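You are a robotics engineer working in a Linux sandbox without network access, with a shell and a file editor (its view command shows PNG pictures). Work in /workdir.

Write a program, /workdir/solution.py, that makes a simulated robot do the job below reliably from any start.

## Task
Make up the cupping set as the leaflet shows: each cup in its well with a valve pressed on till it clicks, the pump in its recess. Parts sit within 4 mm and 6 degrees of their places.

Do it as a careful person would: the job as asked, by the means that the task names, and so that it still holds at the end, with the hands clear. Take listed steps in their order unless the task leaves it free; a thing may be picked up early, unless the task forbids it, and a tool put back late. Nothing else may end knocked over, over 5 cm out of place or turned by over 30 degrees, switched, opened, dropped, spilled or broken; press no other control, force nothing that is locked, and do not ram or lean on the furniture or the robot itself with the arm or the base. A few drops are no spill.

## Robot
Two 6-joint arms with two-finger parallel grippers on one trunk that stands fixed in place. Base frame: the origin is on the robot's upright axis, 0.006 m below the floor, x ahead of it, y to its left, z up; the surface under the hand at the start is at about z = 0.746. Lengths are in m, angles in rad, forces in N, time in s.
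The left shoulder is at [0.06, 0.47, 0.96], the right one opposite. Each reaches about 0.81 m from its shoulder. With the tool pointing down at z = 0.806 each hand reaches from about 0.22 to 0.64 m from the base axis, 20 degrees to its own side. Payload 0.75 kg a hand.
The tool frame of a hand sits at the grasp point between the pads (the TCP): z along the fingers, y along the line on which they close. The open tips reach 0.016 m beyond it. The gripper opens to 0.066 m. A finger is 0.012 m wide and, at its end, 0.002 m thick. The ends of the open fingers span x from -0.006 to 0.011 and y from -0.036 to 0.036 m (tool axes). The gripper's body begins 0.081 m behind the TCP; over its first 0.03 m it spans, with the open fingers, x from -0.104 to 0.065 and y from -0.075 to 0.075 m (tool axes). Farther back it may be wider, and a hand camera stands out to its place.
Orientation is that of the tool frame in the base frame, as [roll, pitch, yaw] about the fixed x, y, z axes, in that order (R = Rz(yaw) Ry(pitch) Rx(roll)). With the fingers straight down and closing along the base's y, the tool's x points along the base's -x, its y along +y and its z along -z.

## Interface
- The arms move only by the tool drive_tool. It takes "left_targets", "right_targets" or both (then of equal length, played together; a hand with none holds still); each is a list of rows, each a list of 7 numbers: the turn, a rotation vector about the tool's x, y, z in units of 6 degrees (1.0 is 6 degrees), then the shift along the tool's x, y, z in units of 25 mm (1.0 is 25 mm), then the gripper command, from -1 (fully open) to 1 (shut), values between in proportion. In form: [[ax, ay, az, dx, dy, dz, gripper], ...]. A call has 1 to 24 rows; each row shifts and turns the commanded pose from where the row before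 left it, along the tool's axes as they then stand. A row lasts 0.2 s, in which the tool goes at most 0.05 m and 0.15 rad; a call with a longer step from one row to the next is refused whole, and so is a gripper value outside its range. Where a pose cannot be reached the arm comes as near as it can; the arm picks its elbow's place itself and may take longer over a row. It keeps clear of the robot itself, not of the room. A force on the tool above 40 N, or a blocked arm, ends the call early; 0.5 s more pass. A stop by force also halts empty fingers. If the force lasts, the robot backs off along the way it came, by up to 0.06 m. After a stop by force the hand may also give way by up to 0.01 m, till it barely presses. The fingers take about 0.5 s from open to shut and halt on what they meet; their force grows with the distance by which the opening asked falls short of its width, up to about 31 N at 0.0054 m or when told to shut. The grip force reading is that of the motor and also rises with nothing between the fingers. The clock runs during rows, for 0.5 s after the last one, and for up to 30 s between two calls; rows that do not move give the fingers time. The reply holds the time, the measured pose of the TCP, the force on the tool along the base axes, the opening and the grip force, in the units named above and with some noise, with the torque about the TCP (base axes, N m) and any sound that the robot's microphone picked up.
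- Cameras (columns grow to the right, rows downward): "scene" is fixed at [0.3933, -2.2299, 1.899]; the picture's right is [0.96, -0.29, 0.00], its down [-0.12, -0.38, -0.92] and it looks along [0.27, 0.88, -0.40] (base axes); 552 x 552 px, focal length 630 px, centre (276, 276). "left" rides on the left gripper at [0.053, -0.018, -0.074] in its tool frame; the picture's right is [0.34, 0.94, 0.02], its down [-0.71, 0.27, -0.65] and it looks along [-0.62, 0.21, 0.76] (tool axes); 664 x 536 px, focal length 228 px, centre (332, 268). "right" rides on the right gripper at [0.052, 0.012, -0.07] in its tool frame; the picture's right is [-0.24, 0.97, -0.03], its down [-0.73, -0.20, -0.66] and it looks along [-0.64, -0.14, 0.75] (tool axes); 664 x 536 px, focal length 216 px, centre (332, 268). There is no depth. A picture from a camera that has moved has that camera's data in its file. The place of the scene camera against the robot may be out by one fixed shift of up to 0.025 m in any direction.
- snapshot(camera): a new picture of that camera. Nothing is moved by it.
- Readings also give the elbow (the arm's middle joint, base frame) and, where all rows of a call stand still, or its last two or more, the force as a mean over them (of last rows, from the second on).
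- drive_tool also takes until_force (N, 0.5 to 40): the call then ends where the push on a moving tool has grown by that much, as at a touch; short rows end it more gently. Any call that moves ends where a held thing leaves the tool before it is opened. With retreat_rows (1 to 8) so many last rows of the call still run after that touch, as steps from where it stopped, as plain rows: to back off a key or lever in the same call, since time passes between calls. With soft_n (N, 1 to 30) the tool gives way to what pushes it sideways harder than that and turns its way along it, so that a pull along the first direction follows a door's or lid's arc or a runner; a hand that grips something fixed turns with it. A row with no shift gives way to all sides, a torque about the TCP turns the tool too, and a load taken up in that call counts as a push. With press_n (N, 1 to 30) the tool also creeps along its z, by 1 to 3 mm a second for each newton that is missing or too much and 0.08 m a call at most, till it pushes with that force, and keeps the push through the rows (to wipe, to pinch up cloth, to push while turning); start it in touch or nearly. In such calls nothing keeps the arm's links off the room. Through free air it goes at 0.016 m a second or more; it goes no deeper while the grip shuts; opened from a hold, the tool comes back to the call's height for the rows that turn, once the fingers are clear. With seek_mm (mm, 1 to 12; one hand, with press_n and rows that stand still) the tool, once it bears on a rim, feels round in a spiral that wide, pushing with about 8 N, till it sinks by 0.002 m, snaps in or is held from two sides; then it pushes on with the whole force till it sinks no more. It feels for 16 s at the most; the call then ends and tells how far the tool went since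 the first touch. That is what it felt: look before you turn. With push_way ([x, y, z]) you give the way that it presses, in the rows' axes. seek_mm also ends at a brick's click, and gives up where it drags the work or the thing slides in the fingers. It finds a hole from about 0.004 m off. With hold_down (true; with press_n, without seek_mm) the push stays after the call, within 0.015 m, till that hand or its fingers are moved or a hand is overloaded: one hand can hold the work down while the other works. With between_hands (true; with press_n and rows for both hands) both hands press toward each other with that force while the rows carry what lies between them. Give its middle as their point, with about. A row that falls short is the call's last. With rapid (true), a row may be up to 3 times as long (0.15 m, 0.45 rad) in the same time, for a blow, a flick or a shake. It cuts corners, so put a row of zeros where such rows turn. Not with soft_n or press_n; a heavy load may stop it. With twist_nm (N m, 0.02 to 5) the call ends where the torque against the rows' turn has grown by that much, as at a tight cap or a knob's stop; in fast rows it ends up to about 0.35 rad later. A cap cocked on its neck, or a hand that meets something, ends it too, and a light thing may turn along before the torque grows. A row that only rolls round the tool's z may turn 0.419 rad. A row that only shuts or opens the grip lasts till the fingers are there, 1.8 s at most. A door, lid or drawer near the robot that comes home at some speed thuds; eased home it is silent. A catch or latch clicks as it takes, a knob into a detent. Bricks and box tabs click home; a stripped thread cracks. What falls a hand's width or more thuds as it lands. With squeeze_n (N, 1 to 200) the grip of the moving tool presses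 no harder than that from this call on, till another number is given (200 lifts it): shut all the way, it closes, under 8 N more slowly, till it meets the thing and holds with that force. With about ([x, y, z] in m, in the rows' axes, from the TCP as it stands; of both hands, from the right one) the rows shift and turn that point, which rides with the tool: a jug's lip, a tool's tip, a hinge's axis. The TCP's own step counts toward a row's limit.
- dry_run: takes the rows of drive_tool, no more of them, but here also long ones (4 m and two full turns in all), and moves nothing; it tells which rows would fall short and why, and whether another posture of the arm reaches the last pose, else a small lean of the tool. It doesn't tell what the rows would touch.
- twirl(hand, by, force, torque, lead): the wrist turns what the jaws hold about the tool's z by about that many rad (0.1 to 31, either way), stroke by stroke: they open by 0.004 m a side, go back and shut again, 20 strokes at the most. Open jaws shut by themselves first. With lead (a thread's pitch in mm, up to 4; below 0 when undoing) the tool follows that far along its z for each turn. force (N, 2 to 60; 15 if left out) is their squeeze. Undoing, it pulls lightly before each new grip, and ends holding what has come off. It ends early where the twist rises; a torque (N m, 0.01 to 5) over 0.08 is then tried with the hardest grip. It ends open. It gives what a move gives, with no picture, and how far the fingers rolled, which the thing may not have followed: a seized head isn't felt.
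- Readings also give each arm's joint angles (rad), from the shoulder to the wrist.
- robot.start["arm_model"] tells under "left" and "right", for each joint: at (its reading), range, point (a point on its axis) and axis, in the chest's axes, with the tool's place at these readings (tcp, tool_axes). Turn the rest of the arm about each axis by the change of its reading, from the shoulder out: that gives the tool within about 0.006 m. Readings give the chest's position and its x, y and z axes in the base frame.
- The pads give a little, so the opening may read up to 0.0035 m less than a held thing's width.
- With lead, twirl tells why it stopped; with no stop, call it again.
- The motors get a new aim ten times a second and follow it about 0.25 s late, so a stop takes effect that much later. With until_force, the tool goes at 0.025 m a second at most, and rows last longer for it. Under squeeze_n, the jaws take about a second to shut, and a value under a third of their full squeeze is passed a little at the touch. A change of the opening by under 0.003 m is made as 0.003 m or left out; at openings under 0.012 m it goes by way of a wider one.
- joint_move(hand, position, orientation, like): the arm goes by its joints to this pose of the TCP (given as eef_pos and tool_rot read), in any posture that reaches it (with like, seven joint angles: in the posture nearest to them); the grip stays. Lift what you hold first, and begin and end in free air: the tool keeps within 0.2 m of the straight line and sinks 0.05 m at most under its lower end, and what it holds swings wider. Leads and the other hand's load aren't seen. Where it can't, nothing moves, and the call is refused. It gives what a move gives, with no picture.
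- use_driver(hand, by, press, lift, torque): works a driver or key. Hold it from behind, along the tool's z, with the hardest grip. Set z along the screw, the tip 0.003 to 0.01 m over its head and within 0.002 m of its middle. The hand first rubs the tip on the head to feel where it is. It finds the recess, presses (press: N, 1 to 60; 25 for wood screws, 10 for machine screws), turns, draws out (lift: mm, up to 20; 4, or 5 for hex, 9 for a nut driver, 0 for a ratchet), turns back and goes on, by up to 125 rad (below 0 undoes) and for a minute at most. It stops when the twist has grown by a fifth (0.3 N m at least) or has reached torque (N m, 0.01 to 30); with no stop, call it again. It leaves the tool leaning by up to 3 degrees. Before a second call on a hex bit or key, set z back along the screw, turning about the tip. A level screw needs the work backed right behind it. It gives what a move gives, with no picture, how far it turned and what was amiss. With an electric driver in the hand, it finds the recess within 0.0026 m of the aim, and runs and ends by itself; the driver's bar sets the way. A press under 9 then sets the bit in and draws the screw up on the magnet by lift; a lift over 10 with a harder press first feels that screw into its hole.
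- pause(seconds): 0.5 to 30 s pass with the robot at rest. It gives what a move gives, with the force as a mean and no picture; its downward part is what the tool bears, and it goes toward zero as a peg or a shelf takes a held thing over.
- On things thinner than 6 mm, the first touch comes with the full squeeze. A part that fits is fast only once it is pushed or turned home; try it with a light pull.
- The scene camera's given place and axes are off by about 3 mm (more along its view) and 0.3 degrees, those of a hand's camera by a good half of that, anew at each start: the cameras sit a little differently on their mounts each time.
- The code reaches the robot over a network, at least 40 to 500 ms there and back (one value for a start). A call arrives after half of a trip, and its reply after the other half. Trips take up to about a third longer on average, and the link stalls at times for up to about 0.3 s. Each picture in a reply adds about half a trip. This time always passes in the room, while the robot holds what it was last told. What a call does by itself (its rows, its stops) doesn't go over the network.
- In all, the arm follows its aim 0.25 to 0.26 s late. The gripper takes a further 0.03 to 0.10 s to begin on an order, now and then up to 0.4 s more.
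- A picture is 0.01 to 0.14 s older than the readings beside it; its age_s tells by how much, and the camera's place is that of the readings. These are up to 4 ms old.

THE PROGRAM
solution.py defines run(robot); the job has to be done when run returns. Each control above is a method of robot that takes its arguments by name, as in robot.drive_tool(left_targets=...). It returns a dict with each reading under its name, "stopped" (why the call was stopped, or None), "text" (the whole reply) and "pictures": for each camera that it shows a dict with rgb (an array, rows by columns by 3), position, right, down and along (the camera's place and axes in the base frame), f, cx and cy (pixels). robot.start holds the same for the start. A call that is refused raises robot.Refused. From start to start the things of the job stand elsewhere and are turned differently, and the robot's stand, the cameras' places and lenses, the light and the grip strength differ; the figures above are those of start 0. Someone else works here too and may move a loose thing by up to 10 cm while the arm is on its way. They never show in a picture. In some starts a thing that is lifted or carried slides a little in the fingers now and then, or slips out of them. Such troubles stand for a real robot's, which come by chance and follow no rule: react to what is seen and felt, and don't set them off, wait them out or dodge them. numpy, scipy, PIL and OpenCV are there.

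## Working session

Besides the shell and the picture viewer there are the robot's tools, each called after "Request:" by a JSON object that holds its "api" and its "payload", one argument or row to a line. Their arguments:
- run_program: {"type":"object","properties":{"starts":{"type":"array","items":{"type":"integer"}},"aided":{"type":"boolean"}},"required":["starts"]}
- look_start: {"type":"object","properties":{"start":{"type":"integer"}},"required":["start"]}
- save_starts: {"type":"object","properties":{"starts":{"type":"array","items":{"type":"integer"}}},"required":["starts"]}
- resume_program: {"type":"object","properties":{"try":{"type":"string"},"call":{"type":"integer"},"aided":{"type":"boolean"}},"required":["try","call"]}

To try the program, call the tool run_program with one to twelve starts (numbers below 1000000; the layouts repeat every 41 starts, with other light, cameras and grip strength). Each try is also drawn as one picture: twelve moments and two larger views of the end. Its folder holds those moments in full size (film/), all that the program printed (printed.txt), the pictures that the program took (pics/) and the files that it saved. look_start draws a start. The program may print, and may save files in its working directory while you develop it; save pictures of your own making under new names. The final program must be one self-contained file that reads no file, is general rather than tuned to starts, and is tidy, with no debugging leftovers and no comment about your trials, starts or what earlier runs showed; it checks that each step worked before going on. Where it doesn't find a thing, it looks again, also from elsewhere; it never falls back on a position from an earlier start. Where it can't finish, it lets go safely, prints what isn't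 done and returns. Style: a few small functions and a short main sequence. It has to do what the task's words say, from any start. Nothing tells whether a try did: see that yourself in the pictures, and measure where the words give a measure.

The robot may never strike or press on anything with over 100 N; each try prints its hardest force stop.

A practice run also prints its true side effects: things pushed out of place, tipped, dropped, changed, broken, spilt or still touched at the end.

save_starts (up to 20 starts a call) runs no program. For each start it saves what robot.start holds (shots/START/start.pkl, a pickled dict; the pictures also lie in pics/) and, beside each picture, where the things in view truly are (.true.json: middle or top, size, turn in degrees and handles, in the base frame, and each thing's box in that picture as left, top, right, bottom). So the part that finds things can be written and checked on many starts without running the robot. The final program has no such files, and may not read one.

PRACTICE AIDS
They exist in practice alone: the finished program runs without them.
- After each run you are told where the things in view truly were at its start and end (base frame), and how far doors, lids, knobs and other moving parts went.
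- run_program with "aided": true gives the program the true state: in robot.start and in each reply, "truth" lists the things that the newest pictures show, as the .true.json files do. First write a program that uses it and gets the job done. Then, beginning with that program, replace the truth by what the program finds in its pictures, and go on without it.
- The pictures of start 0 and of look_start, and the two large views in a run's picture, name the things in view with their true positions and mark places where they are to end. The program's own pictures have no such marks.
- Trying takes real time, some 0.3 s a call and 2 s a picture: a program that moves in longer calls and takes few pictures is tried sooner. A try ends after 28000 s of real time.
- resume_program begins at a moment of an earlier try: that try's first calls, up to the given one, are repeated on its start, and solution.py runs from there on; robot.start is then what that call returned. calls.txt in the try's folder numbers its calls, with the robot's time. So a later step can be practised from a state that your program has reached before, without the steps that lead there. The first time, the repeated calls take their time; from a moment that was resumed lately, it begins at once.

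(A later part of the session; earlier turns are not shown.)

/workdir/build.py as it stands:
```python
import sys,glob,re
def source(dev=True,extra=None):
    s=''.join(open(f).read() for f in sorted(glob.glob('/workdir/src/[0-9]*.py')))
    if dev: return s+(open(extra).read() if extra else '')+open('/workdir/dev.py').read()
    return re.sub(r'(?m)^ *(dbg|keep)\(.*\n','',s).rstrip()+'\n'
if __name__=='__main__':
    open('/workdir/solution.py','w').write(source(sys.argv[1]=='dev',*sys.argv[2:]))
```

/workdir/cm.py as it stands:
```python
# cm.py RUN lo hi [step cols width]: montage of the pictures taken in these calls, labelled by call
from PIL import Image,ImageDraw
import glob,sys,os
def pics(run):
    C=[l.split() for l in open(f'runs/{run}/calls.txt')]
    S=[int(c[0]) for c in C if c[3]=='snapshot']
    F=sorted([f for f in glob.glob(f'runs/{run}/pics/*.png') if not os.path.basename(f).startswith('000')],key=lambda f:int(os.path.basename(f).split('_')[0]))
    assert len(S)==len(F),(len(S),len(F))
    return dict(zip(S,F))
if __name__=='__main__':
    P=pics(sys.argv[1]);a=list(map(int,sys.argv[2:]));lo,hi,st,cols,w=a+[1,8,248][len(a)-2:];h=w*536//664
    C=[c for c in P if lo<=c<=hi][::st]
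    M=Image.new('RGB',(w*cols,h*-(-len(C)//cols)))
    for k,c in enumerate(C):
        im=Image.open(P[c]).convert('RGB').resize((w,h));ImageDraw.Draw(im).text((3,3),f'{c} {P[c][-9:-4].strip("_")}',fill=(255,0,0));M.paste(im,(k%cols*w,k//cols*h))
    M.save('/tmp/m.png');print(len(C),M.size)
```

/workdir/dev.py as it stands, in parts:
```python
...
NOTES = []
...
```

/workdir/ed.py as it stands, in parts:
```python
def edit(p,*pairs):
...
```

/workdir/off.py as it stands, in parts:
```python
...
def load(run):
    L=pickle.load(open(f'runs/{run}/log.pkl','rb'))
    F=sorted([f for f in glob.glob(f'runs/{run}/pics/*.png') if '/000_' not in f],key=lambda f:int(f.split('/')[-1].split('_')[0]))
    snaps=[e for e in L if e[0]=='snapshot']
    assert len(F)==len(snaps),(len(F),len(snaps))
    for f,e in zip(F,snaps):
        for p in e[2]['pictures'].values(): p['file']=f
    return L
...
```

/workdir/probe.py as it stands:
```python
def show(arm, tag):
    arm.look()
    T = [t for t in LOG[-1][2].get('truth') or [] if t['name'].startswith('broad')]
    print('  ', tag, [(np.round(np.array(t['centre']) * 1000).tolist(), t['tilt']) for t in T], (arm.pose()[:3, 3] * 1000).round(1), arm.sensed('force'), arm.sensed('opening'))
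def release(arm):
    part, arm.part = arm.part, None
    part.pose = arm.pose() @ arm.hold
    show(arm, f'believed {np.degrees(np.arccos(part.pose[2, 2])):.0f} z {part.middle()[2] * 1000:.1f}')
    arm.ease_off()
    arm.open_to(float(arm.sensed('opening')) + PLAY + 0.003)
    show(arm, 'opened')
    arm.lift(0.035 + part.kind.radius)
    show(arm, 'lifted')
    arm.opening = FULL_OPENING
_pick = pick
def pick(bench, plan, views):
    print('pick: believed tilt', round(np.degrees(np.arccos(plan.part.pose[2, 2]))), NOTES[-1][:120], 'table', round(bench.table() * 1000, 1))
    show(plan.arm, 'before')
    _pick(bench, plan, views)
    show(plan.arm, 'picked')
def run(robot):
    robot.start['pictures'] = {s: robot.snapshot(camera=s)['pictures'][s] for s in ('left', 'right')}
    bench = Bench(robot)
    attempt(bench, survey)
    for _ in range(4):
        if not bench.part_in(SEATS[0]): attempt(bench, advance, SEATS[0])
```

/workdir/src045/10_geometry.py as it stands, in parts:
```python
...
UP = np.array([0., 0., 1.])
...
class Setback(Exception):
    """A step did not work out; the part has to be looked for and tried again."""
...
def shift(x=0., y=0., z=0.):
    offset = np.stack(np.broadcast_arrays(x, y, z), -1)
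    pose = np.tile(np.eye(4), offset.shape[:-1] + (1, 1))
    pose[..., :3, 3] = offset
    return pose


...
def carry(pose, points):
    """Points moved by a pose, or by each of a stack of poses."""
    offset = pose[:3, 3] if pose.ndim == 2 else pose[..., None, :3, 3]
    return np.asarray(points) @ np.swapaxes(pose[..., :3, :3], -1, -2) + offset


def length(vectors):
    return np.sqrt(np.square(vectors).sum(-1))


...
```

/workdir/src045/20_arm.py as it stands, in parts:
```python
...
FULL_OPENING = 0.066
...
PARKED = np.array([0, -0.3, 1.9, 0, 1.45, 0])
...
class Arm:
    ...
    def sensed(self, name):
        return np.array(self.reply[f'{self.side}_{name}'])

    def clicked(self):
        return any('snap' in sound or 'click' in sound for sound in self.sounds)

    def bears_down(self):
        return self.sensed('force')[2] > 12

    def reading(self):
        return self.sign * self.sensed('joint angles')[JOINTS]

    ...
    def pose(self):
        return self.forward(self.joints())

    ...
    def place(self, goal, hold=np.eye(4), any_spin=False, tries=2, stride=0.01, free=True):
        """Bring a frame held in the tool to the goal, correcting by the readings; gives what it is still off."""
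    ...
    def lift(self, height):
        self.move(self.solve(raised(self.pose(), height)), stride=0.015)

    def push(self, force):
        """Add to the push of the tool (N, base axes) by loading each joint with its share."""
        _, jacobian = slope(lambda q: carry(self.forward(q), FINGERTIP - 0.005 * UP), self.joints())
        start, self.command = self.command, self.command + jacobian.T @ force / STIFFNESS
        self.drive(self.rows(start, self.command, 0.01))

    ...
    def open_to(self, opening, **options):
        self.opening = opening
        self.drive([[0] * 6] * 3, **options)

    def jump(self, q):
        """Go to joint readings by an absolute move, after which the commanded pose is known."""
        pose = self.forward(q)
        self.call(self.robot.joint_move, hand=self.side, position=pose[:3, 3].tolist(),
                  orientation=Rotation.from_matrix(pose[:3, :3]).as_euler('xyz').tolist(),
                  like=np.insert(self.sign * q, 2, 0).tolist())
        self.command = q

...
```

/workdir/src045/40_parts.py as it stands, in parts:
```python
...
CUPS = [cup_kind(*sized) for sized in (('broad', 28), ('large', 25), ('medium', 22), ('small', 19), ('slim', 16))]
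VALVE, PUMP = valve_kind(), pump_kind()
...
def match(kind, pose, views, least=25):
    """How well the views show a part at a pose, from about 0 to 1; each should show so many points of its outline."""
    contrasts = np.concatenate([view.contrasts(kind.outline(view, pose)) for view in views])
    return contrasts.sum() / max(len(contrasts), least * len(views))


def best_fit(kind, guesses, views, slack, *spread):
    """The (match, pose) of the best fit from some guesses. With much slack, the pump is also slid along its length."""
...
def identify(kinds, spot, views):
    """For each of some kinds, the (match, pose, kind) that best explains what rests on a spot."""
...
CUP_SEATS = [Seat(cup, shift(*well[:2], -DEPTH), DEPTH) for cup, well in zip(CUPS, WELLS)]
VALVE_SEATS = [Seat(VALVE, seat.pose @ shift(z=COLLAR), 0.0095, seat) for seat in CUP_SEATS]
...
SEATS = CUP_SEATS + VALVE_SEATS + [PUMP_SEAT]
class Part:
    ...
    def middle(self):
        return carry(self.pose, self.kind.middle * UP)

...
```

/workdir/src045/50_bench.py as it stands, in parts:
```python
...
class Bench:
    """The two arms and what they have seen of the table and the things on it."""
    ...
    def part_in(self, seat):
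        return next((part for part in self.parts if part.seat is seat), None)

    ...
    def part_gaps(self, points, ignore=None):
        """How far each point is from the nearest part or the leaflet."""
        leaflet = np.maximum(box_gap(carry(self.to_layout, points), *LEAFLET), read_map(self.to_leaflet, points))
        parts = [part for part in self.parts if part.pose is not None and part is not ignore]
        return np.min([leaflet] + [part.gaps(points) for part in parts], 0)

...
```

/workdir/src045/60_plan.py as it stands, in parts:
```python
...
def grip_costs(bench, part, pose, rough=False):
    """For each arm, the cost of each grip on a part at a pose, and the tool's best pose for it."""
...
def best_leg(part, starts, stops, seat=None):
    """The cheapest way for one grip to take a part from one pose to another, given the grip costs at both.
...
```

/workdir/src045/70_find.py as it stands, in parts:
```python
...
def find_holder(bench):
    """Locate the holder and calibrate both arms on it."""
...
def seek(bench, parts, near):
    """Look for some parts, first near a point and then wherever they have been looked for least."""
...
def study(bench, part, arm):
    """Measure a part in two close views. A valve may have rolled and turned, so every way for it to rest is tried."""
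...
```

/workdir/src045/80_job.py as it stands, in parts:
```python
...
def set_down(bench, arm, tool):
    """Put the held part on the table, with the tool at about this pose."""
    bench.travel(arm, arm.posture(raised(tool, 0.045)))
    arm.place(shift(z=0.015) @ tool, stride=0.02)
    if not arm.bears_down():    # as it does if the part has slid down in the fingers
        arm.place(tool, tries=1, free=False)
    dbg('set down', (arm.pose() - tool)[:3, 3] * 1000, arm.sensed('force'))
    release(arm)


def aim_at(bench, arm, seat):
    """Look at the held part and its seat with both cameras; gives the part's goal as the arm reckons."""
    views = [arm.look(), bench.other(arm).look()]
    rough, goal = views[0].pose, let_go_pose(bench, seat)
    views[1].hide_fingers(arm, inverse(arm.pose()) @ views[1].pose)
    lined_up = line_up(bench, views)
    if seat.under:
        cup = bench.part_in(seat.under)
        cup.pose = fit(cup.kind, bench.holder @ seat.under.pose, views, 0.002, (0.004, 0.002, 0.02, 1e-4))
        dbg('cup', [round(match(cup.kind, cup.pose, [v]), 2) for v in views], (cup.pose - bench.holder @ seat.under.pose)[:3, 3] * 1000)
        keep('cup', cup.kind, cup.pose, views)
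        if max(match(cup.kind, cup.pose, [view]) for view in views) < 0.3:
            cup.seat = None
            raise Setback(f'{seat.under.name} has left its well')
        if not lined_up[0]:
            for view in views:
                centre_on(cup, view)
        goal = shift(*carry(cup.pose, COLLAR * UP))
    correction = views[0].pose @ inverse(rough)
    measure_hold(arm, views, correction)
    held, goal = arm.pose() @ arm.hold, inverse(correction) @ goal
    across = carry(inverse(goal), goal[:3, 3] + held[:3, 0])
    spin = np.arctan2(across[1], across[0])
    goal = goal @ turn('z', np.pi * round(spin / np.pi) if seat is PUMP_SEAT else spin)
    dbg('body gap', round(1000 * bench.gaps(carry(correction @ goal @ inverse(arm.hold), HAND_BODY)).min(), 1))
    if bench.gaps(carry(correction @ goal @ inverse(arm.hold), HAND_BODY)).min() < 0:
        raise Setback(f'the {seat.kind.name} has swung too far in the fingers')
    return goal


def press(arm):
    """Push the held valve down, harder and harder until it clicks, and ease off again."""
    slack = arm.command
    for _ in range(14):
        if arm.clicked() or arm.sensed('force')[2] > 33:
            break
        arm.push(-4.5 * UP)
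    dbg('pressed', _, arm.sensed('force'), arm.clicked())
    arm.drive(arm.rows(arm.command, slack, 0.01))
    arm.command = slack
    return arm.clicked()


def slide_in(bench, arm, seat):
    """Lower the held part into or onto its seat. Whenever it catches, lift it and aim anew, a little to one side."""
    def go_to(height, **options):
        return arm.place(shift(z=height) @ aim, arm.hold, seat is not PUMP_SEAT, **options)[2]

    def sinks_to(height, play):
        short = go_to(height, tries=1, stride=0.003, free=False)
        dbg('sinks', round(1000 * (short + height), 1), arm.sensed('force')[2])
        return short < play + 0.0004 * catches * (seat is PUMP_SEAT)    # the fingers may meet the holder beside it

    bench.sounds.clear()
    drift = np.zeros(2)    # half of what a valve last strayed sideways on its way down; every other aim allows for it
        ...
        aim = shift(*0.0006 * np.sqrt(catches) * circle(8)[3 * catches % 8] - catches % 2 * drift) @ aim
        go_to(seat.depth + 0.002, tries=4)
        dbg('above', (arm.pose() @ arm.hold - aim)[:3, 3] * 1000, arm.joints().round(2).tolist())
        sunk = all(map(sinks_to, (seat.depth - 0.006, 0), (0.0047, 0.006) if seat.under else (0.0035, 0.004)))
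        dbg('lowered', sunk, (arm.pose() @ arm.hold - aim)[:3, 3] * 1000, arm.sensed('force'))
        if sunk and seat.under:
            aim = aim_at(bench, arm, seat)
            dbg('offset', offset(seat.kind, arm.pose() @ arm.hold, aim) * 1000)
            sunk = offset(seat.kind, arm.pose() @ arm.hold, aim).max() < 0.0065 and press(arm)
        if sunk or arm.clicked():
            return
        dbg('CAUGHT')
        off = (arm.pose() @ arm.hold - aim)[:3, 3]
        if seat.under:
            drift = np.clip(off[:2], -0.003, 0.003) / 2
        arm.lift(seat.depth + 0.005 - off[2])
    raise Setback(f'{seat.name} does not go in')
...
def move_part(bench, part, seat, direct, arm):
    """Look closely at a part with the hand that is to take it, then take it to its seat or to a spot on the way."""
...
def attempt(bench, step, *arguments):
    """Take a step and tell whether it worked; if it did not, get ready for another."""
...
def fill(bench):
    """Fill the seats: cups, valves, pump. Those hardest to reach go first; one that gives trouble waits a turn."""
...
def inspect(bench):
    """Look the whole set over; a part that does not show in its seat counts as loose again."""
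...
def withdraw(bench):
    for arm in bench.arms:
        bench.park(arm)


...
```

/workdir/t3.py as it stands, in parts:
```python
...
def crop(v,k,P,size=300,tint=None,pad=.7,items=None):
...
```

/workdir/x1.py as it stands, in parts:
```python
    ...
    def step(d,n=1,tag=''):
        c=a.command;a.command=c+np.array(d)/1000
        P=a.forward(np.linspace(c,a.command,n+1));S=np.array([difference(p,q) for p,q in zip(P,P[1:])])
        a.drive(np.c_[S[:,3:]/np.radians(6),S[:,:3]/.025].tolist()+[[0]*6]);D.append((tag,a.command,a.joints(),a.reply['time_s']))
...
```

```bash
cd /workdir && grep -n -A3 "def bears_down" src/20_arm.py; grep -n "^STIFFNESS\|^FRICTION" src/20_arm.py; sed -n '/^    def move/,/^    def place/p' src/20_arm.py | grep -v dbg; cat > e_.py <<'E'
from ed import edit
edit(80,('''        arm.place(tool, tries=1, free=False)
''','''        arm.place(tool, tries=1, free=False)
    if arm.part.kind in CUPS and (tool @ arm.hold)[2, 2] < 0.7:    # on its side, the least fall rocks a cup over
        for _ in range(3):
            if not arm.bears_down():
                arm.push(-4.5 * UP)
'''))
s=open('probe.py').read()
s=s.replace("""    for _ in range(4):
        if not bench.part_in(SEATS[0]): attempt(bench, advance, SEATS[0])""","""    def step(bench):
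        part = bench.parts[0]
        if part.pose is None: seek(bench, [part], part.last_seen)
        part.moves = part.failures = 0
        move_part(bench, part, SEATS[0], False, bench.arms[0])
    global resting_poses, spare_poses
    _spare = spare_poses
    def spare_poses(*a):
        p = _spare(*a); return p[p[:, 2, 2] < 0.5]
    for _ in range(7):
        attempt(bench, step)""").replace("    show(plan.arm, 'before')\n","").replace("    show(arm, 'opened')\n","").replace("NOTES[-1][:120]","NOTES[-1][20:70]")
s=s.replace("    attempt(bench, survey)\n","""    for arm in bench.arms: arm.jump(PARKED)
    find_holder(bench)
    for part, seat in zip(bench.parts[1:5], CUP_SEATS[1:]): part.seat, part.pose = seat, bench.holder @ seat.pose
    seek(bench, bench.parts[5:], carry(bench.holder, [0.33, 0, 0])); seek(bench, bench.parts[:1], carry(bench.holder, [-0.32, 0, 0]))
""")
open('probe.py','w').write(s)
E
python3 e_.py; python3 build.py dev probe.py
```

```text
35:    def bears_down(self):
36-        return self.sensed('force')[2] > 12
37-
38-    def reading(self):
8:STIFFNESS = np.array([400, 420, 420, 100, 135, 50.])    # N m per rad
    def move(self, goal, stride=0.035, free=True):
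        """Go to joint angles, each joint commanded beyond its aim by what its friction holds it back.

        A move through free air also teaches how much that is.
        """
        here = self.joints()
        moving, rising = abs(goal - here) > 0.5 * JITTER, (goal > here).astype(int)
        lead = -self.error - self.lag[rising, range(6)]
        taut, end = (np.clip(np.where(moving, q + lead, self.command), self.low + 0.003, self.high - 0.003)
                     for q in (here, goal))
        self.drive(self.rows(self.command, taut, 0.045) + self.rows(taut, end, stride, (0.45, 0.15)) + [[0] * 6])
        self.command, surprise = end, free * moving * (self.joints() - goal)
        if abs(goal[4]) < 0.5:
            surprise[[3, 5]] = (surprise[3] + surprise[5]) / 2
        if abs(surprise).max() > 0.08:
            raise Setback(f'the {self.side} arm fell short of its aim')
        if not self.bears_down():
            self.lag[rising, range(6)] += 0.9 * surprise - 0.65 * np.clip(surprise, -1.5 * JITTER, 1.5 * JITTER)
            self.lag = np.clip(self.lag, LAG - 0.03, LAG + 0.03)

    def place(self, goal, hold=np.eye(4), any_spin=False, tries=2, stride=0.01, free=True):
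```

Request:
{"api": "resume_program", "payload": {
  "try": "047_start2058",
  "call": 313,
  "aided": true
}}

```text
start 2058: the program ran to its end; ended at 1152 s after 220 calls; force stops 0; side effects: none; picture: runs/050_start2058/film.png
truly, at the start (base frame, m): cupping holder middle [0.406, -0.156, 0.743], turned -99.0 degrees; broad vacuum cup middle [0.463, 0.127, 0.773], turned -90.0 degrees; large vacuum cup middle [0.389, 0.159, 0.773], turned -94.0 degrees; medium vacuum cup middle [0.453, 0.221, 0.773], turned 117.0 degrees; small vacuum cup middle [0.382, 0.075, 0.773], turned -94.0 degrees; slim vacuum cup middle [0.369, 0.248, 0.773], turned 94.0 degrees; hand pump middle [0.38, -0.474, 0.756], turned 85.0 degrees; red valve middle [0.307, -0.36, 0.752], turned 80.0 degrees; red valve middle [0.299, -0.407, 0.752], turned 80.0 degrees; red valve middle [0.265, -0.493, 0.75], turned -82.0 degrees; red valve middle [0.369, -0.601, 0.743], turned -124.0 degrees; red valve middle [0.272, -0.596, 0.741], turned -106.0 degrees; valve board middle [0.337, -0.463, 0.737], turned -100.0 degrees; vacuum cup board middle [0.433, 0.153, 0.737], turned -94.0 degrees; cupping set leaflet middle [0.689, -0.241, 0.865], turned -104.0 degrees
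truly, at the end (base frame, m): cupping holder middle [0.407, -0.156, 0.743], turned -99.0 degrees; broad vacuum cup middle [0.576, 0.19, 0.759], turned 64.0 degrees; large vacuum cup middle [0.453, -0.117, 0.772], turned 44.0 degrees; medium vacuum cup middle [0.444, -0.179, 0.772], turned 53.0 degrees; small vacuum cup middle [0.434, -0.236, 0.772], turned -141.0 degrees; slim vacuum cup middle [0.428, -0.287, 0.772], turned 33.0 degrees; hand pump middle [0.38, -0.474, 0.756], turned 85.0 degrees; red valve middle [0.307, -0.36, 0.752], turned 80.0 degrees; red valve middle [0.299, -0.407, 0.752], turned 80.0 degrees; red valve middle [0.265, -0.493, 0.75], turned -82.0 degrees; red valve middle [0.369, -0.601, 0.743], turned -124.0 degrees; red valve middle [0.272, -0.596, 0.741], turned -106.0 degrees; vacuum cup board middle [0.433, 0.153, 0.737], turned -94.0 degrees; valve board middle [0.337, -0.463, 0.737], turned -100.0 degrees; cupping set leaflet middle [0.689, -0.241, 0.865], turned -104.0 degrees
pick: believed tilt 138 cup 1.59 left relay 0.056 tilts [-20, 29] [454.7 1 table 733.1
   picked [([452.0, 168.0, 814.0], 142)] [455.5 161.3 822. ] [ 1.3 -0.4 -2.7] 0.0534
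   believed 90 z 761.8 [([581.0, 153.0, 760.0], 94)] [580.8 151.6 768.5] [0.2 0.  8.1] 0.0534
   lifted [([580.0, 154.0, 760.0], 91)] [576.3 152.9 821.9] [ 3.6 -1.9 -1.6] 0.0644
pick: believed tilt 87 cup 1.5 left relay 0.056 tilts [11, 8] [583.5 151. table 733.1
   picked [([581.0, 156.0, 804.0], 91)] [582.8 153.6 805.5] [ 0.2  0.3 -3. ] 0.0528
   believed 91 z 753.5 [([575.0, 190.0, 759.0], 91)] [578.3 186.6 759.4] [ 2.2 -0.7 10. ] 0.0528
   lifted [([576.0, 191.0, 760.0], 91)] [575.2 186.9 817.1] [ 0.9 -2.  -1.9] 0.0638
pick: believed tilt 88  cup 1.5 left relay 0.056 tilts [10, 8] [579.8 188 table 733.1
   picked [([575.0, 192.0, 806.0], 91)] [578.6 187.9 809.4] [ 2.6 -1.4 -2.1] 0.0528
   believed 90 z 757.0 [([576.0, 189.0, 759.0], 93)] [580.  185.6 762.9] [-0.4 -0.6  6. ] 0.0528
   lifted [([575.0, 190.0, 759.0], 91)] [579.3 186.1 819.4] [ 2.7 -1.2 -1.5] 0.0638
pick: believed tilt 88  cup 1.5 left relay 0.056 tilts [10, 8] [578.1 186 table 733.1
   picked [([572.0, 189.0, 803.0], 92)] [574.3 187.  805.7] [ 0.8  0.3 -2.8] 0.0528
   believed 91 z 756.2 [([577.0, 188.0, 759.0], 94)] [579.6 185.4 762.1] [ 3.4 -0.3  3.8] 0.0528
   lifted [([576.0, 189.0, 759.0], 91)] [577.6 184.9 821.1] [ 2.  -0.2 -1.8] 0.0638
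pick: believed tilt 87  cup 1.5 left relay 0.056 tilts [11, 8] [579.4 185 table 733.1
   picked [([575.0, 189.0, 802.0], 91)] [578.2 185.3 806.1] [-0.4  0.6 -2.1] 0.0528
   believed 91 z 756.1 [([574.0, 191.0, 759.0], 91)] [578.4 187.3 762. ] [ 1.1 -1.  12.9] 0.0531
   lifted [([574.0, 191.0, 759.0], 91)] [578.6 187.2 826.5] [ 2.2 -2.  -1.6] 0.0638
pick: believed tilt 87  cup 1.5 left relay 0.056 tilts [11, 8] [576.8 187 table 733.1
   picked [([573.0, 190.0, 805.0], 91)] [576.6 186.5 809.4] [ 1.6 -2.1 -2.6] 0.0528
   believed 90 z 757.5 [([577.0, 190.0, 759.0], 94)] [581.2 186.3 763.4] [-2.3  0.9  9. ] 0.0528
   lifted [([575.0, 190.0, 760.0], 91)] [579.8 187.6 816.9] [-0.2  0.4 -1.9] 0.0638
pick: believed tilt 89  cup 1.5 left relay 0.056 tilts [9, 8] [578.7 186. table 733.1
   picked [([576.0, 189.0, 806.0], 93)] [577.8 186.3 810.4] [ 0.6  0.6 -1.6] 0.0528
   believed 90 z 757.8 [([577.0, 190.0, 759.0], 93)] [579.3 186.8 763.7] [-0.9  0.5  8. ] 0.0528
   lifted [([576.0, 190.0, 759.0], 91)] [575.9 187.8 819.9] [-0.5  0.4 -3. ] 0.0638
cpu 38 calls 221
```

```bash
cd /workdir && grep -h "body gap" runs/04[2-6]*/notes.txt | awk '{print $4}' | sort -n | head -24 | tr '\n' ' '; cat > e_.py <<'E'
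from ed import edit
edit(80,("HAND_BODY)).min() < 0:","HAND_BODY)).min() < -0.001 * arm.part.failures:"))
s=open('probe.py').read()
i=s.index("    def step(bench):")
s=s[:i]+"""    def topple(bench):
        global set_down
        part, good = bench.parts[0], set_down
        views = study(bench, part, bench.arms[0])
        costs = grip_costs(bench, part, part.pose); costs = {bench.arms[0]: costs[bench.arms[0]]}
        plan = best_leg(part, costs, costs)
        _pick(bench, plan, views)
        plan.arm.place(shift(z=0.004) @ plan.pick); _release(plan.arm)
        part.last_seen, part.pose, part.moves, part.failures = part.middle(), None, 0, 0
    for _ in range(4):
        attempt(bench, advance, SEATS[0])
        if bench.part_in(SEATS[0]): return
        attempt(bench, topple)
    for _ in range(4):
        if not bench.part_in(SEATS[0]): attempt(bench, advance, SEATS[0])
    print([n for n in NOTES if 'body gap' in n])
"""
s=s.replace("def release(arm):","_release = release\ndef release(arm):").replace("    show(plan.arm, 'picked')\n","").replace(", (arm.pose()[:3, 3] * 1000).round(1), arm.sensed('force'), arm.sensed('opening'))",", arm.sensed('force')[2])")
open('probe.py','w').write(s)
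E
python3 e_.py; python3 build.py dev probe.py; awk 'length>120' src/80_job.py | grep -v dbg
```

```text
-17.3 -10.5 2.1 2.4 6.5 6.7 6.8 6.9 8.5 9.1 9.6 10.1 10.4 10.4 10.5 10.5 10.5 11.0 11.0 11.1 11.4 11.4 11.4 11.5 
```

Request:
{"api": "resume_program", "payload": {
  "try": "047_start2058",
  "call": 313,
  "aided": true
}}

```text
start 2058: the program ran to its end; ended at 1476 s after 324 calls; force stops 0; side effects: none; picture: runs/051_start2058/film.png
truly, at the start (base frame, m): cupping holder middle [0.406, -0.156, 0.743], turned -99.0 degrees; broad vacuum cup middle [0.463, 0.127, 0.773], turned -90.0 degrees; large vacuum cup middle [0.389, 0.159, 0.773], turned -94.0 degrees; medium vacuum cup middle [0.453, 0.221, 0.773], turned 117.0 degrees; small vacuum cup middle [0.382, 0.075, 0.773], turned -94.0 degrees; slim vacuum cup middle [0.369, 0.248, 0.773], turned 94.0 degrees; hand pump middle [0.38, -0.474, 0.756], turned 85.0 degrees; red valve middle [0.307, -0.36, 0.752], turned 80.0 degrees; red valve middle [0.299, -0.407, 0.752], turned 80.0 degrees; red valve middle [0.265, -0.493, 0.75], turned -82.0 degrees; red valve middle [0.369, -0.601, 0.743], turned -124.0 degrees; red valve middle [0.272, -0.596, 0.741], turned -106.0 degrees; valve board middle [0.337, -0.463, 0.737], turned -100.0 degrees; vacuum cup board middle [0.433, 0.153, 0.737], turned -94.0 degrees; cupping set leaflet middle [0.689, -0.241, 0.865], turned -104.0 degrees
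truly, at the end (base frame, m): cupping holder middle [0.407, -0.156, 0.743], turned -99.0 degrees; broad vacuum cup middle [0.464, -0.048, 0.772], turned -54.0 degrees; large vacuum cup middle [0.453, -0.117, 0.772], turned 44.0 degrees; medium vacuum cup middle [0.444, -0.179, 0.772], turned 53.0 degrees; small vacuum cup middle [0.434, -0.236, 0.772], turned -141.0 degrees; slim vacuum cup middle [0.428, -0.287, 0.772], turned 33.0 degrees; hand pump middle [0.38, -0.474, 0.756], turned 85.0 degrees; red valve middle [0.307, -0.36, 0.752], turned 80.0 degrees; red valve middle [0.299, -0.407, 0.752], turned 80.0 degrees; red valve middle [0.265, -0.493, 0.75], turned -82.0 degrees; red valve middle [0.272, -0.596, 0.741], turned -106.0 degrees; vacuum cup board middle [0.433, 0.153, 0.737], turned -94.0 degrees; cupping set leaflet middle [0.689, -0.241, 0.865], turned -104.0 degrees; valve board middle [0.337, -0.463, 0.737], turned -100.0 degrees
pick: believed tilt 138 cup 2.16 left relay 0.056 tilts [-33, 15] [453.5 1 table 733.0
   believed 90 z 760.3 [([302.0, 48.0, 759.0], 91)] 11.0
   lifted [([298.0, 48.0, 760.0], 91)] -2.2
pick: believed tilt 140  cup 2.19 left OTHER relay 0.056 tilts [-7, 43] [3 table 733.0
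   believed 90 z 759.0 [([303.0, 119.0, 759.0], 91)] 10.8
   lifted [([301.0, 118.0, 760.0], 91)] -2.0
pick: believed tilt 139  cup 1.97 left relay 0.056 tilts [-34, 18] [317. 9 table 733.0
   believed 90 z 758.0 [([302.0, 86.0, 760.0], 91)] 5.3
   lifted [([306.0, 86.0, 759.0], 91)] -2.9
pick: believed tilt 141  cup 2.18 left relay 0.056 tilts [-29, 22] [306.1  table 733.0
   believed 90 z 759.2 [([299.0, 52.0, 759.0], 91)] 9.3
   lifted [([296.0, 51.0, 760.0], 91)] -1.9
pick: believed tilt 142  cup 2.23 right OTHER relay 0.056 tilts [53, -1] [ table 733.0
   believed 90 z 755.1 [([298.0, 49.0, 760.0], 91)] 6.6
   lifted [([295.0, 49.0, 760.0], 91)] -2.0
pick: believed tilt 90  cup 1.32 left final 0.056 tilts [-27, 63] [297.1  table 733.0
   believed 0 z 769.4 [([464.0, -49.0, 775.0], 1)] 1.3
   lifted [([464.0, -48.0, 772.0], 0)] -3.5
['[309] body gap 5.5', '[313] body gap 9.4']
cpu 88 calls 325
```

```bash
cd /workdir && sed -n 515,560p runs/047_start2057/calls.txt | awk '{printf "%s:%s:%s ", $1, $2, substr($4,1,2)} END{print ""}'; python3 cm.py 047_start2057 530 575 1 5 400
```

```text
515:1072.2:sn 516:1073.3:dr 517:1074.1:dr 518:1074.9:dr 519:1075.7:dr 520:1076.5:dr 521:1077.3:dr 522:1078.1:dr 523:1078.9:dr 524:1079.8:dr 525:1080.6:dr 526:1081.4:dr 527:1082.2:dr 528:1084.6:dr 529:1086.2:dr 530:1086.4:sn 531:1086.6:sn 532:1088.5:dr 533:1090.6:dr 534:1092.6:dr 535:1092.7:sn 536:1093.0:sn 537:1094.1:dr 538:1094.9:dr 539:1095.8:dr 540:1096.6:dr 541:1097.4:dr 542:1098.2:dr 543:1099.1:dr 544:1099.9:dr 545:1100.7:dr 546:1101.5:dr 547:1102.4:dr 548:1103.2:dr 549:1104.0:dr 550:1104.9:dr 551:1107.1:dr 552:1108.0:jo 553:1109.2:dr 554:1110.0:jo 555:1111.2:dr 556:1116.2:dr 557:1121.7:dr 558:1122.9:dr 559:1125.2:dr 560:1126.8:dr 
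7 (2000, 644)
```

View /tmp/m.png

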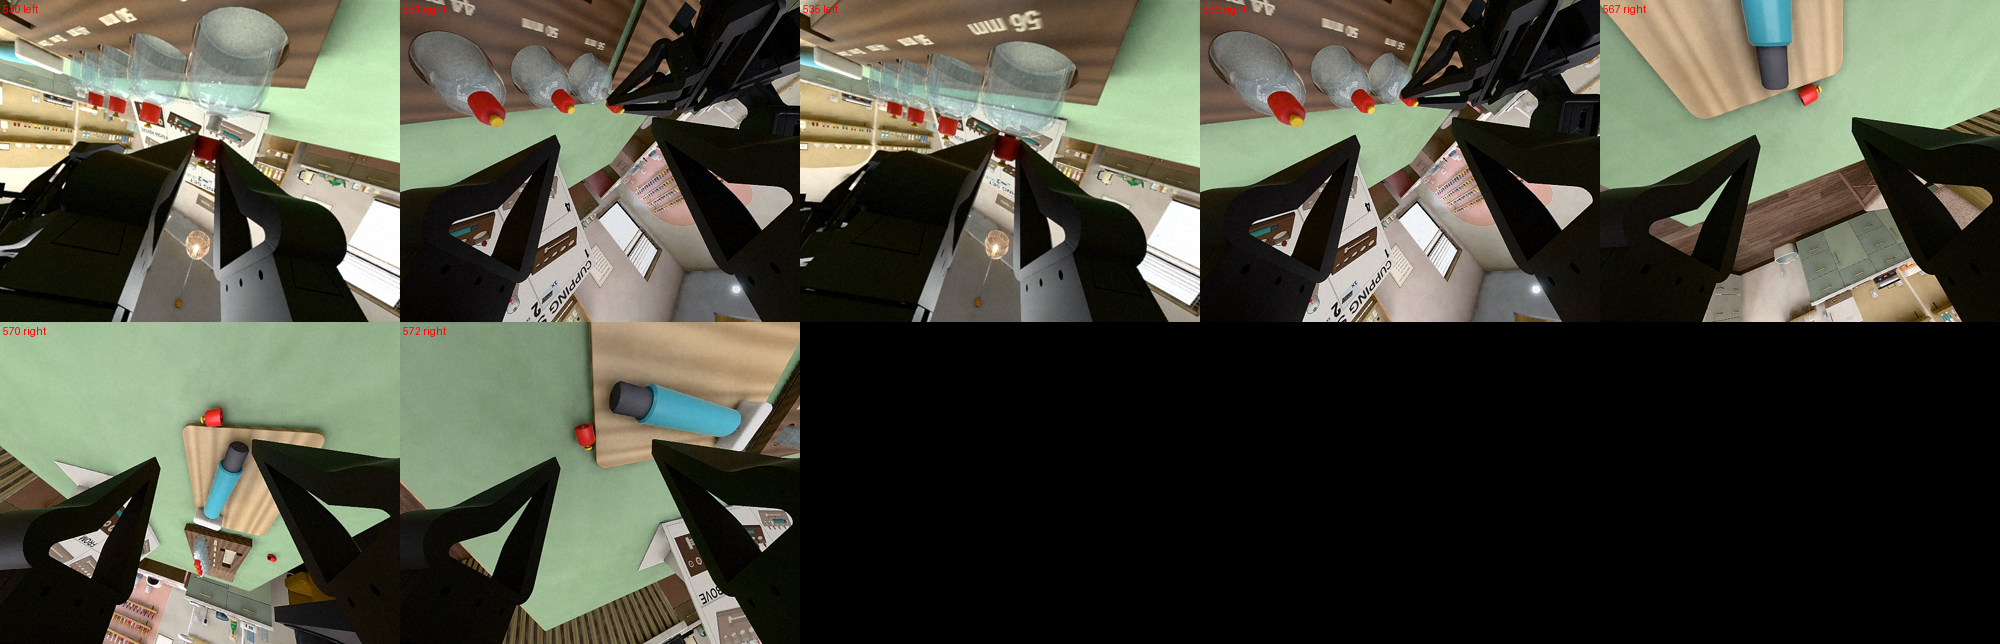

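```bash
cd /workdir && python3 - <<'E'
import glob,re,pickle,numpy as np
rows=[]
for d in sorted(glob.glob('runs/03[5-9]_*')+glob.glob('runs/04[0-6]_*')):
    try: N=open(d+'/notes.txt').read().splitlines()
    except: continue
    L=pickle.load(open(d+'/log.pkl','rb'))
    for l in N:
        if 'PLAN' in l: plan=l
        m=re.match(r'\[(\d+)\] pressed (\d+) .* (True|False)',l)
        if m:
            i=int(m[1]);h='left' if 'left_targets' in L[i][1] else 'right'
            if int(m[2]) and L[i][0]=='drive_tool':
                f=[L[k][2][h+'_force'] for k in (i-1,i)]
                rows.append((d[5:],i,int(m[2]),m[3],f[0][2],np.linalg.norm(f[1]).round(),int(re.search(r'tilts \[-?\d+, (-?\d+)',plan)[1])))
ok=[r for r in rows if r[3]=='True'];print(len(rows),len(ok),'read before click',np.percentile([r[4] for r in ok],[5,50,90,98,100]),'pushes',np.bincount([r[2] for r in ok]))
for r in rows:
    if r[3]=='False' or r[4]>29: print(r)
E
```

```text
240 240 read before click [ 9.995 14.8   19.    20.722 23.1  ] pushes [ 0  0  0  6 55 68 68 30 10  1  1  1]
```

```bash
cd /workdir && cat > solution.py <<'E'
def run(robot):
    r = robot.snapshot(camera='right')
    print([(t['name'][:9], t['centre'], t['tilt']) for t in r['truth'] if t['centre'][1] > 0.09 and 'board' not in t['name']])
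    print({k[5:]: v for k, v in robot.start.items() if k.startswith('left_')})
    robot.snapshot(camera='left'); robot.snapshot(camera='scene')
E
```

```text
(no output)
```

Request:
{"api": "resume_program", "payload": {
  "try": "047_start2057",
  "call": 548,
  "aided": true
}}

```text
start 2057: the program ran to its end; ended at 1104 s after 3 calls; force stops 0; side effects: vac broad is still touched; vac medium valve is still touched; picture: runs/052_start2057/film.png
truly, at the start (base frame, m): cupping holder middle [0.527, 0.001, 0.748], turned -91.0 degrees; broad vacuum cup middle [0.554, 0.295, 0.778], turned 133.0 degrees; large vacuum cup middle [0.514, 0.367, 0.778], turned 70.0 degrees; medium vacuum cup middle [0.447, 0.37, 0.778], turned 48.0 degrees; small vacuum cup middle [0.563, 0.215, 0.778], turned -8.0 degrees; slim vacuum cup middle [0.444, 0.424, 0.778], turned 108.0 degrees; hand pump middle [0.521, -0.329, 0.761], turned 77.0 degrees; red valve middle [0.399, -0.341, 0.745], turned -88.0 degrees; red valve middle [0.534, -0.443, 0.745], turned 10.0 degrees; red valve middle [0.542, -0.209, 0.754], turned 14.0 degrees; red valve middle [0.477, -0.374, 0.754], turned 145.0 degrees; red valve middle [0.439, -0.403, 0.754], turned -130.0 degrees; valve board middle [0.497, -0.313, 0.741], turned -90.0 degrees; vacuum cup board middle [0.517, 0.322, 0.741], turned -88.0 degrees
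truly, at the end (base frame, m): cupping holder middle [0.527, 0.001, 0.748], turned -91.0 degrees; broad vacuum cup middle [0.568, 0.115, 0.777], turned 120.0 degrees; large vacuum cup middle [0.567, 0.045, 0.777], turned -174.0 degrees; medium vacuum cup middle [0.567, -0.017, 0.777], turned 9.0 degrees; small vacuum cup middle [0.565, -0.074, 0.777], turned -57.0 degrees; slim vacuum cup middle [0.564, -0.127, 0.777], turned 27.0 degrees; hand pump middle [0.521, -0.33, 0.761], turned 77.0 degrees; red valve middle [0.565, -0.074, 0.811], turned -124.0 degrees; red valve middle [0.534, -0.443, 0.745], turned 10.0 degrees; red valve middle [0.568, 0.115, 0.812], turned 127.0 degrees; red valve middle [0.567, -0.017, 0.811], turned -152.0 degrees; red valve middle [0.567, 0.045, 0.811], turned 137.0 degrees; vacuum cup board middle [0.517, 0.322, 0.741], turned -88.0 degrees; cupping set leaflet middle [0.844, -0.105, 0.869], turned -97.0 degrees; valve board middle [0.497, -0.314, 0.741], turned -90.0 degrees
[('broad vac', [0.568, 0.115, 0.777], 0), ('red valve', [0.568, 0.115, 0.812], 1)]
{'eef_pos': [0.5464, 0.0947, 0.8108], 'tool_rot': [2.953, 1.072, 2.239], 'force': [12.7, -8.4, 32.0], 'moment': [-0.24, -0.49, 0.1], 'opening': 0.016, 'grasp_force': 31.0, 'joint angles': [0.644, 0.756, 0.0, 1.703, -0.099, -0.398, -0.031], 'elbow': [0.259, 0.32, 1.1379]}
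```

```bash
cd /workdir && python3 build.py final && python3 - <<'E'
from PIL import Image
import glob
from cm import pics
P=pics('047_start2057');d=sorted(glob.glob('runs/052_*'))[0]
r=sorted(glob.glob(d+'/pics/*right.png'))[-1];l=sorted(glob.glob(d+'/pics/*left.png'))[-1]
M=Image.new('RGB',(1600,400))
for k,(f,box) in enumerate([(P[535],(265,170,405,310)),(l,(265,170,405,310)),(P[536],(290,110,410,230)),(r,(290,110,410,230))]):
    M.paste(Image.open(f).convert('RGB').crop(box).resize((400,400),Image.LANCZOS).point(lambda v:255*(v/255)**0.6),(k*400,0))
M.save('/tmp/m.png')
E
```

```text
(no output)
```

View /tmp/m.png

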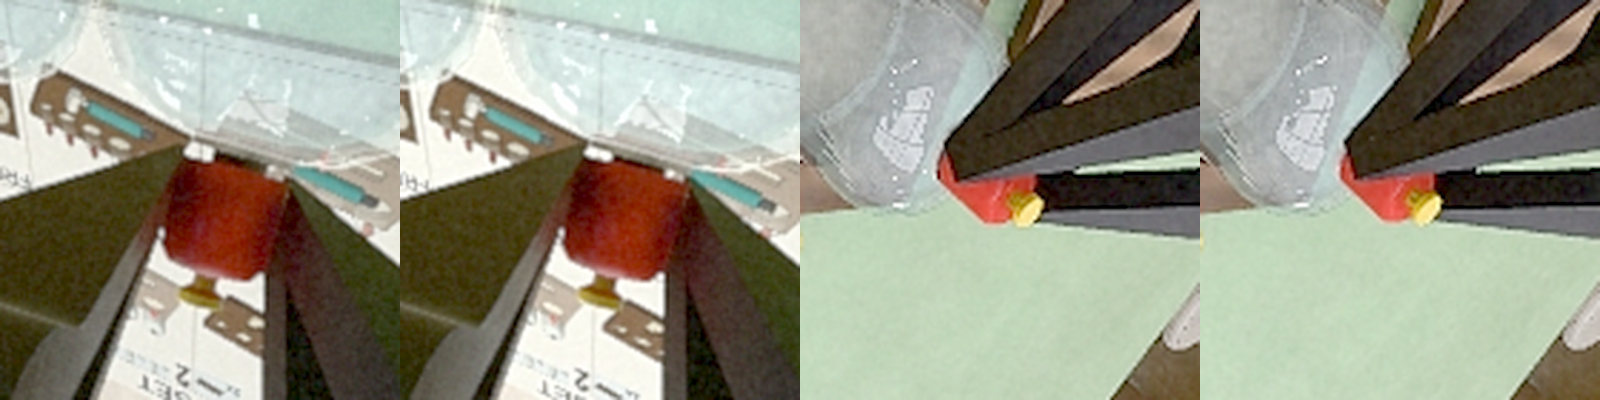

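```bash
cd /workdir && cat > e_.py <<'E'
from ed import edit
edit(80,("if arm.clicked() or arm.sensed('force')[2] > 33:","if arm.clicked() or length(arm.sensed('force')) > 33:"),
('''    arm.command = slack
    return arm.clicked()
''','''    arm.command = slack
    if not arm.clicked():    # the fingers may be bearing on the cup, so the valve is left on its stem for a new grip
        release(arm)
        raise Setback('the valve does not click')
'''),(" < 0.0065 and press(arm)"," < 0.0065"),
('''        slide_in(bench, arm, seat)
''','''        slide_in(bench, arm, seat)
        if seat.under and not arm.clicked():
            press(arm)
'''))
open('probe.py','w').write('''

def run(robot):
    global press
    robot.start['pictures'] = {s: robot.snapshot(camera=s)['pictures'][s] for s in ('left', 'right')}
    bench = Bench(robot)
    arm = bench.arms[0]
    arm.jump(arm.reading()); arm.open_to(0.03); arm.lift(0.06); arm.open_to(FULL_OPENING)
    for arm in bench.arms: arm.jump(arm.reading()); arm.lift(0.06); arm.jump(PARKED)
    find_holder(bench)
    valves = [p for p in bench.parts if p.kind is VALVE]
    for part, seat in zip(bench.parts[:5] + valves[:3], CUP_SEATS + VALVE_SEATS[1:4]): part.seat, part.pose = seat, bench.holder @ seat.pose
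    for p in bench.parts: p.last_seen = carry(bench.holder, [0.33, 0, 0])
    seek(bench, [p for p in bench.parts if not p.seat], carry(bench.holder, [0.33, 0, 0]))
    good, count = press, []
    def press(arm):
        count.append(1)
        if len(count) in (1, 3, 4): arm.push = lambda f: None
        try: good(arm)
        finally: vars(arm).pop('push', None)
    fill(bench); inspect(bench); withdraw(bench)
    print([s.name for s in SEATS if not bench.part_in(s)])
''')
E
python3 e_.py; python3 build.py dev probe.py; awk 'length>120' src/80_job.py | grep -v dbg
```

```text
(no output)
```

Request:
{"api": "resume_program", "payload": {
  "try": "047_start2057",
  "call": 548
}}

```text
start 2057: the program ran to its end; ended at 3829 s after 1002 calls; force stops 0; side effects: none; picture: runs/053_start2057/film.png
truly, at the start (base frame, m): cupping holder middle [0.527, 0.001, 0.748], turned -91.0 degrees; broad vacuum cup middle [0.554, 0.295, 0.778], turned 133.0 degrees; large vacuum cup middle [0.514, 0.367, 0.778], turned 70.0 degrees; medium vacuum cup middle [0.447, 0.37, 0.778], turned 48.0 degrees; small vacuum cup middle [0.563, 0.215, 0.778], turned -8.0 degrees; slim vacuum cup middle [0.444, 0.424, 0.778], turned 108.0 degrees; hand pump middle [0.521, -0.329, 0.761], turned 77.0 degrees; red valve middle [0.399, -0.341, 0.745], turned -88.0 degrees; red valve middle [0.534, -0.443, 0.745], turned 10.0 degrees; red valve middle [0.542, -0.209, 0.754], turned 14.0 degrees; red valve middle [0.477, -0.374, 0.754], turned 145.0 degrees; red valve middle [0.439, -0.403, 0.754], turned -130.0 degrees; valve board middle [0.497, -0.313, 0.741], turned -90.0 degrees; vacuum cup board middle [0.517, 0.322, 0.741], turned -88.0 degrees
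truly, at the end (base frame, m): cupping holder middle [0.527, 0.001, 0.748], turned -91.0 degrees; broad vacuum cup middle [0.569, 0.115, 0.777], turned 119.0 degrees; large vacuum cup middle [0.567, 0.045, 0.777], turned -174.0 degrees; medium vacuum cup middle [0.567, -0.017, 0.777], turned 9.0 degrees; small vacuum cup middle [0.565, -0.074, 0.777], turned -57.0 degrees; slim vacuum cup middle [0.564, -0.127, 0.777], turned 27.0 degrees; hand pump middle [0.483, 0.001, 0.76], turned -92.0 degrees; red valve middle [0.565, -0.074, 0.811], turned -124.0 degrees; red valve middle [0.564, -0.127, 0.811], turned -151.0 degrees; red valve middle [0.569, 0.115, 0.812], turned 134.0 degrees; red valve middle [0.567, -0.017, 0.811], turned -152.0 degrees; red valve middle [0.567, 0.045, 0.811], turned 137.0 degrees; valve board middle [0.497, -0.314, 0.741], turned -90.0 degrees; vacuum cup board middle [0.517, 0.322, 0.741], turned -88.0 degrees
Setback: the valve on the broad cup does not go in.
Setback: the valve is not where it was expected.
Setback: the valve does not click.
Setback: no valve is in sight.
Setback: no valve is in sight.
Setback: no valve is in sight.
Setback: no valve is in sight.
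Setback: no valve is in sight.
Setback: no valve is in sight.
['the valve on the broad cup']
cpu 372 calls 1003
```

```bash
cd /workdir && grep -E "PLAN|pressed|SETBACK|CAUGHT" runs/053_start2057/notes.txt | cut -c1-85
```

```text
[164] PLAN the valve on the broad cup 4.17 right relay 0.017 tilts [20, 0] [ 534.3 -4
[246] PLAN the valve on the broad cup 0.63 left final 0.017 tilts [-27, 63] [364.8 -8
[270] CAUGHT
[277] CAUGHT
[287] CAUGHT
[293] CAUGHT
[299] CAUGHT
[305] CAUGHT
[315] CAUGHT
[320] CAUGHT
[325] CAUGHT
[331] CAUGHT
[332] SETBACK the valve on the broad cup does not go in
[362] SETBACK the valve is not where it was expected
[435] PLAN the valve on the slim cup 0.64 right final 0.017 tilts [-27, 63] [364.1 -8
[459] pressed 13 [-3.1 -2.7 2.4] False
[462] SETBACK the valve does not click
[535] PLAN the valve on the slim cup 0.0 right final 0.017 tilts [21, 21] [ 564.3 -13
[557] pressed 2 [2. 1.4 5.6] True
[625] SETBACK no valve is in sight
[689] SETBACK no valve is in sight
[758] SETBACK no valve is in sight
[821] SETBACK no valve is in sight
[882] SETBACK no valve is in sight
[949] SETBACK no valve is in sight
[959] PLAN the pump 1.7 right final 0.03 tilts [-21, -20] [ 523.1 -322.8 769.3] [483.
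[980] CAUGHT
```

```bash
cd /workdir && python3 build.py final && grep -n -A8 "def part_gaps" src/50_bench.py; grep -n -B3 -A6 "slipped out" src/20_arm.py; grep -n "last_seen" src/*.py | cut -c1-150; grep -E "found|refine valve" runs/053_start2057/notes.txt | sed -n 1,14p | cut -c1-100; bash n.sh 053_start2057 455 536 'register|route' | cut -c1-110
```

```text
80:    def part_gaps(self, points, ignore=None):
81-        """How far each point is from the nearest part or the leaflet."""
82-        leaflet = np.maximum(box_gap(carry(self.to_layout, points), *LEAFLET), read_map(self.to_leaflet, points))
83-        parts = [part for part in self.parts if part.pose is not None and part is not ignore]
84-        return np.min([leaflet] + [part.gaps(points) for part in parts], 0)
85-
86-    def gaps(self, points, ignore=None):
87-        """How far each point is from the robot's trunk, the table and whatever is on it."""
88-        local, height = carry(inverse(self.holder), points), points[..., 2] - self.table()
136-            lost, self.part, self.command = self.part, None, self.reading()
137-            lost.last_seen[:2] = self.pose()[:2, 3]
138-            self.open_to(self.span)
139:            raise Setback(f'the {lost.kind.name} slipped out of the fingers')
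140-
141-    def drive(self, rows, **options):
142-        grip = float(np.clip(1 - 2 * self.opening / FULL_OPENING, -1, 1))
143-        for at in range(0, len(rows), 24):
144-            targets = [row + [grip] for row in rows[at:at + 24]]
145-            self.call(self.robot.drive_tool, **{f'{self.side}_targets': targets}, **options)
src/20_arm.py:137:            lost.last_seen[:2] = self.pose()[:2, 3]
src/40_parts.py:210:        self.kind, self.pose, self.seat, self.last_seen = kind, None, None, None
src/70_find.py:96:    kind, part.last_seen = part.kind, part.middle()
src/80_job.py:203:        seek(bench, lost, lost[0].last_seen)
src/80_job.py:294:        part.last_seen = carry(bench.holder, [-0.32 if part.kind in CUPS else 0.33, 0, 0])
src/80_job.py:296:        seek(bench, parts, parts[0].last_seen)
[45] found pump 0.91 [ 498.9 -427.3 761.2] [0.22, 0.97, -0.0]
[45] found valve 0.95 [ 521.3 -449.5 746.4] [0.98, 0.18, 0.05]
[51] found valve 0.94 [ 520.8 -449.8 745.3] [0.99, 0.16, 0.02]
[57] found valve 0.93 [ 520.8 -449.8 745.3] [0.99, 0.16, 0.03]
[63] found valve 0.93 [ 520.8 -449.8 745.3] [0.99, 0.16, 0.03]
[69] found valve 0.95 [ 520.8 -449.4 744.1] [0.99, 0.16, 0.05]
[75] found valve 0.95 [ 520.8 -449.4 744.1] [0.99, 0.16, 0.05]
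[81] found valve 0.95 [ 520.8 -449.4 744.1] [0.99, 0.16, 0.05]
[85] found valve 0.95 [ 520.8 -449.4 744.1] [0.99, 0.16, 0.05]
[91] found valve 0.95 [ 520.8 -449.4 744.1] [0.99, 0.16, 0.05]
[97] found valve 0.95 [ 520.8 -449.4 744.1] [0.99, 0.16, 0.05]
[164] refine valve 0.96 1.0 [0. 0.7 0.3] [0.98, 0.17, 0.05]
[164] refine valve 0.96 1.0 [-0. -0.1 -0.4] [0.98, 0.18, 0.04]
[166] refine valve 0.98 1.0 [-0.1 -0. -0.6] [0.98, 0.17, 0.04]
[455] above [-0.5 0.8 10.9] [0.6, 0.68, 1.79, 0.01, -0.43, -0.0]
[456] sinks 3.6 1.5
[457] sinks 0.6 2.4
[457] lowered True [0.4 1.8 0.6] [-3.1 -2.7 2.4]
[459] cup [(0.58), (0.79)] [ 0.2 -0.1 1.8]
[459] held [(0.74), (1.0)] 0.84 0.9 [-0.4 -0.2 0.2] [-1.7 -1.6 -0.1]
[459] body gap 27.6
[459] offset [1.2 0.8]
[459] pressed 13 [-3.1 -2.7 2.4] False
[462] SETBACK the valve does not click
[535] refine valve 0.94 0.93 [ 0.1 -2.6 -0.4] [-0.01, -0.0, 1.0]
[535] refine valve 0.93 0.93 [0. 0.1 0. ] [-0.01, -0.01, 1.0]
[535] PLAN the valve on the slim cup 0.0 right final 0.017 tilts [21, 21] [ 564.3 -130.8 823.4] [ 565. -130.3 
```

```bash
cd /workdir && cat > e_.py <<'E'
from ed import edit
edit(70,(("    options += [(*best_fit(VALVE, [bench.holder","            waiting[0].pose = pose"),'''    for seat in VALVE_SEATS:    # a valve may have slipped onto a stem
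        if VALVE in kinds and bench.part_in(seat.under) and not bench.part_in(seat):
            options += identify(kinds, carry(bench.holder, seat.pose[:3, 3]), views)
    for score, pose, kind in sorted(options, key=first, reverse=True):
        waiting = [part for part in parts if part.kind is kind and part.pose is None]
        core = carry(pose, [(0.015 if kind is VALVE else kind.middle) * UP])    # where no other part can be
        if score > demand and waiting and bench.part_gaps(core) > 0.003:
'''))
E
python3 e_.py; sed -n '/^def recognise/,/^def seek/p' src/70_find.py | grep -v dbg; python3 build.py dev probe.py; python3 -m py_compile solution.py
```

```text
def recognise(bench, parts, views, demand):
    """Give each of some parts of one family the pose in which the views show it as well as demanded, or None."""
    kinds, options = list(dict.fromkeys(part.kind for part in parts)), []
    for part in parts:
        part.pose = None
    spots = likely_spots(kinds[len(kinds) // 2], views, bench.table() + BOARD)
    for spot in spots[bench.part_gaps(spots) > 0][:len(parts) + len(views) + 2]:
        on_holder = (abs(carry(inverse(bench.holder), spot)) < HOLDER)[:2].all()
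        options += identify(kinds, np.r_[spot[:2], bench.table() + (0.018 if on_holder else 0.006)], views)
    for seat in VALVE_SEATS:    # a valve may have slipped onto a stem
        if VALVE in kinds and bench.part_in(seat.under) and not bench.part_in(seat):
            options += identify(kinds, carry(bench.holder, seat.pose[:3, 3]), views)
    for score, pose, kind in sorted(options, key=first, reverse=True):
        waiting = [part for part in parts if part.kind is kind and part.pose is None]
        core = carry(pose, [(0.015 if kind is VALVE else kind.middle) * UP])    # where no other part can be
        if score > demand and waiting and bench.part_gaps(core) > 0.003:
            waiting[0].pose = pose


def seek(bench, parts, near):
```

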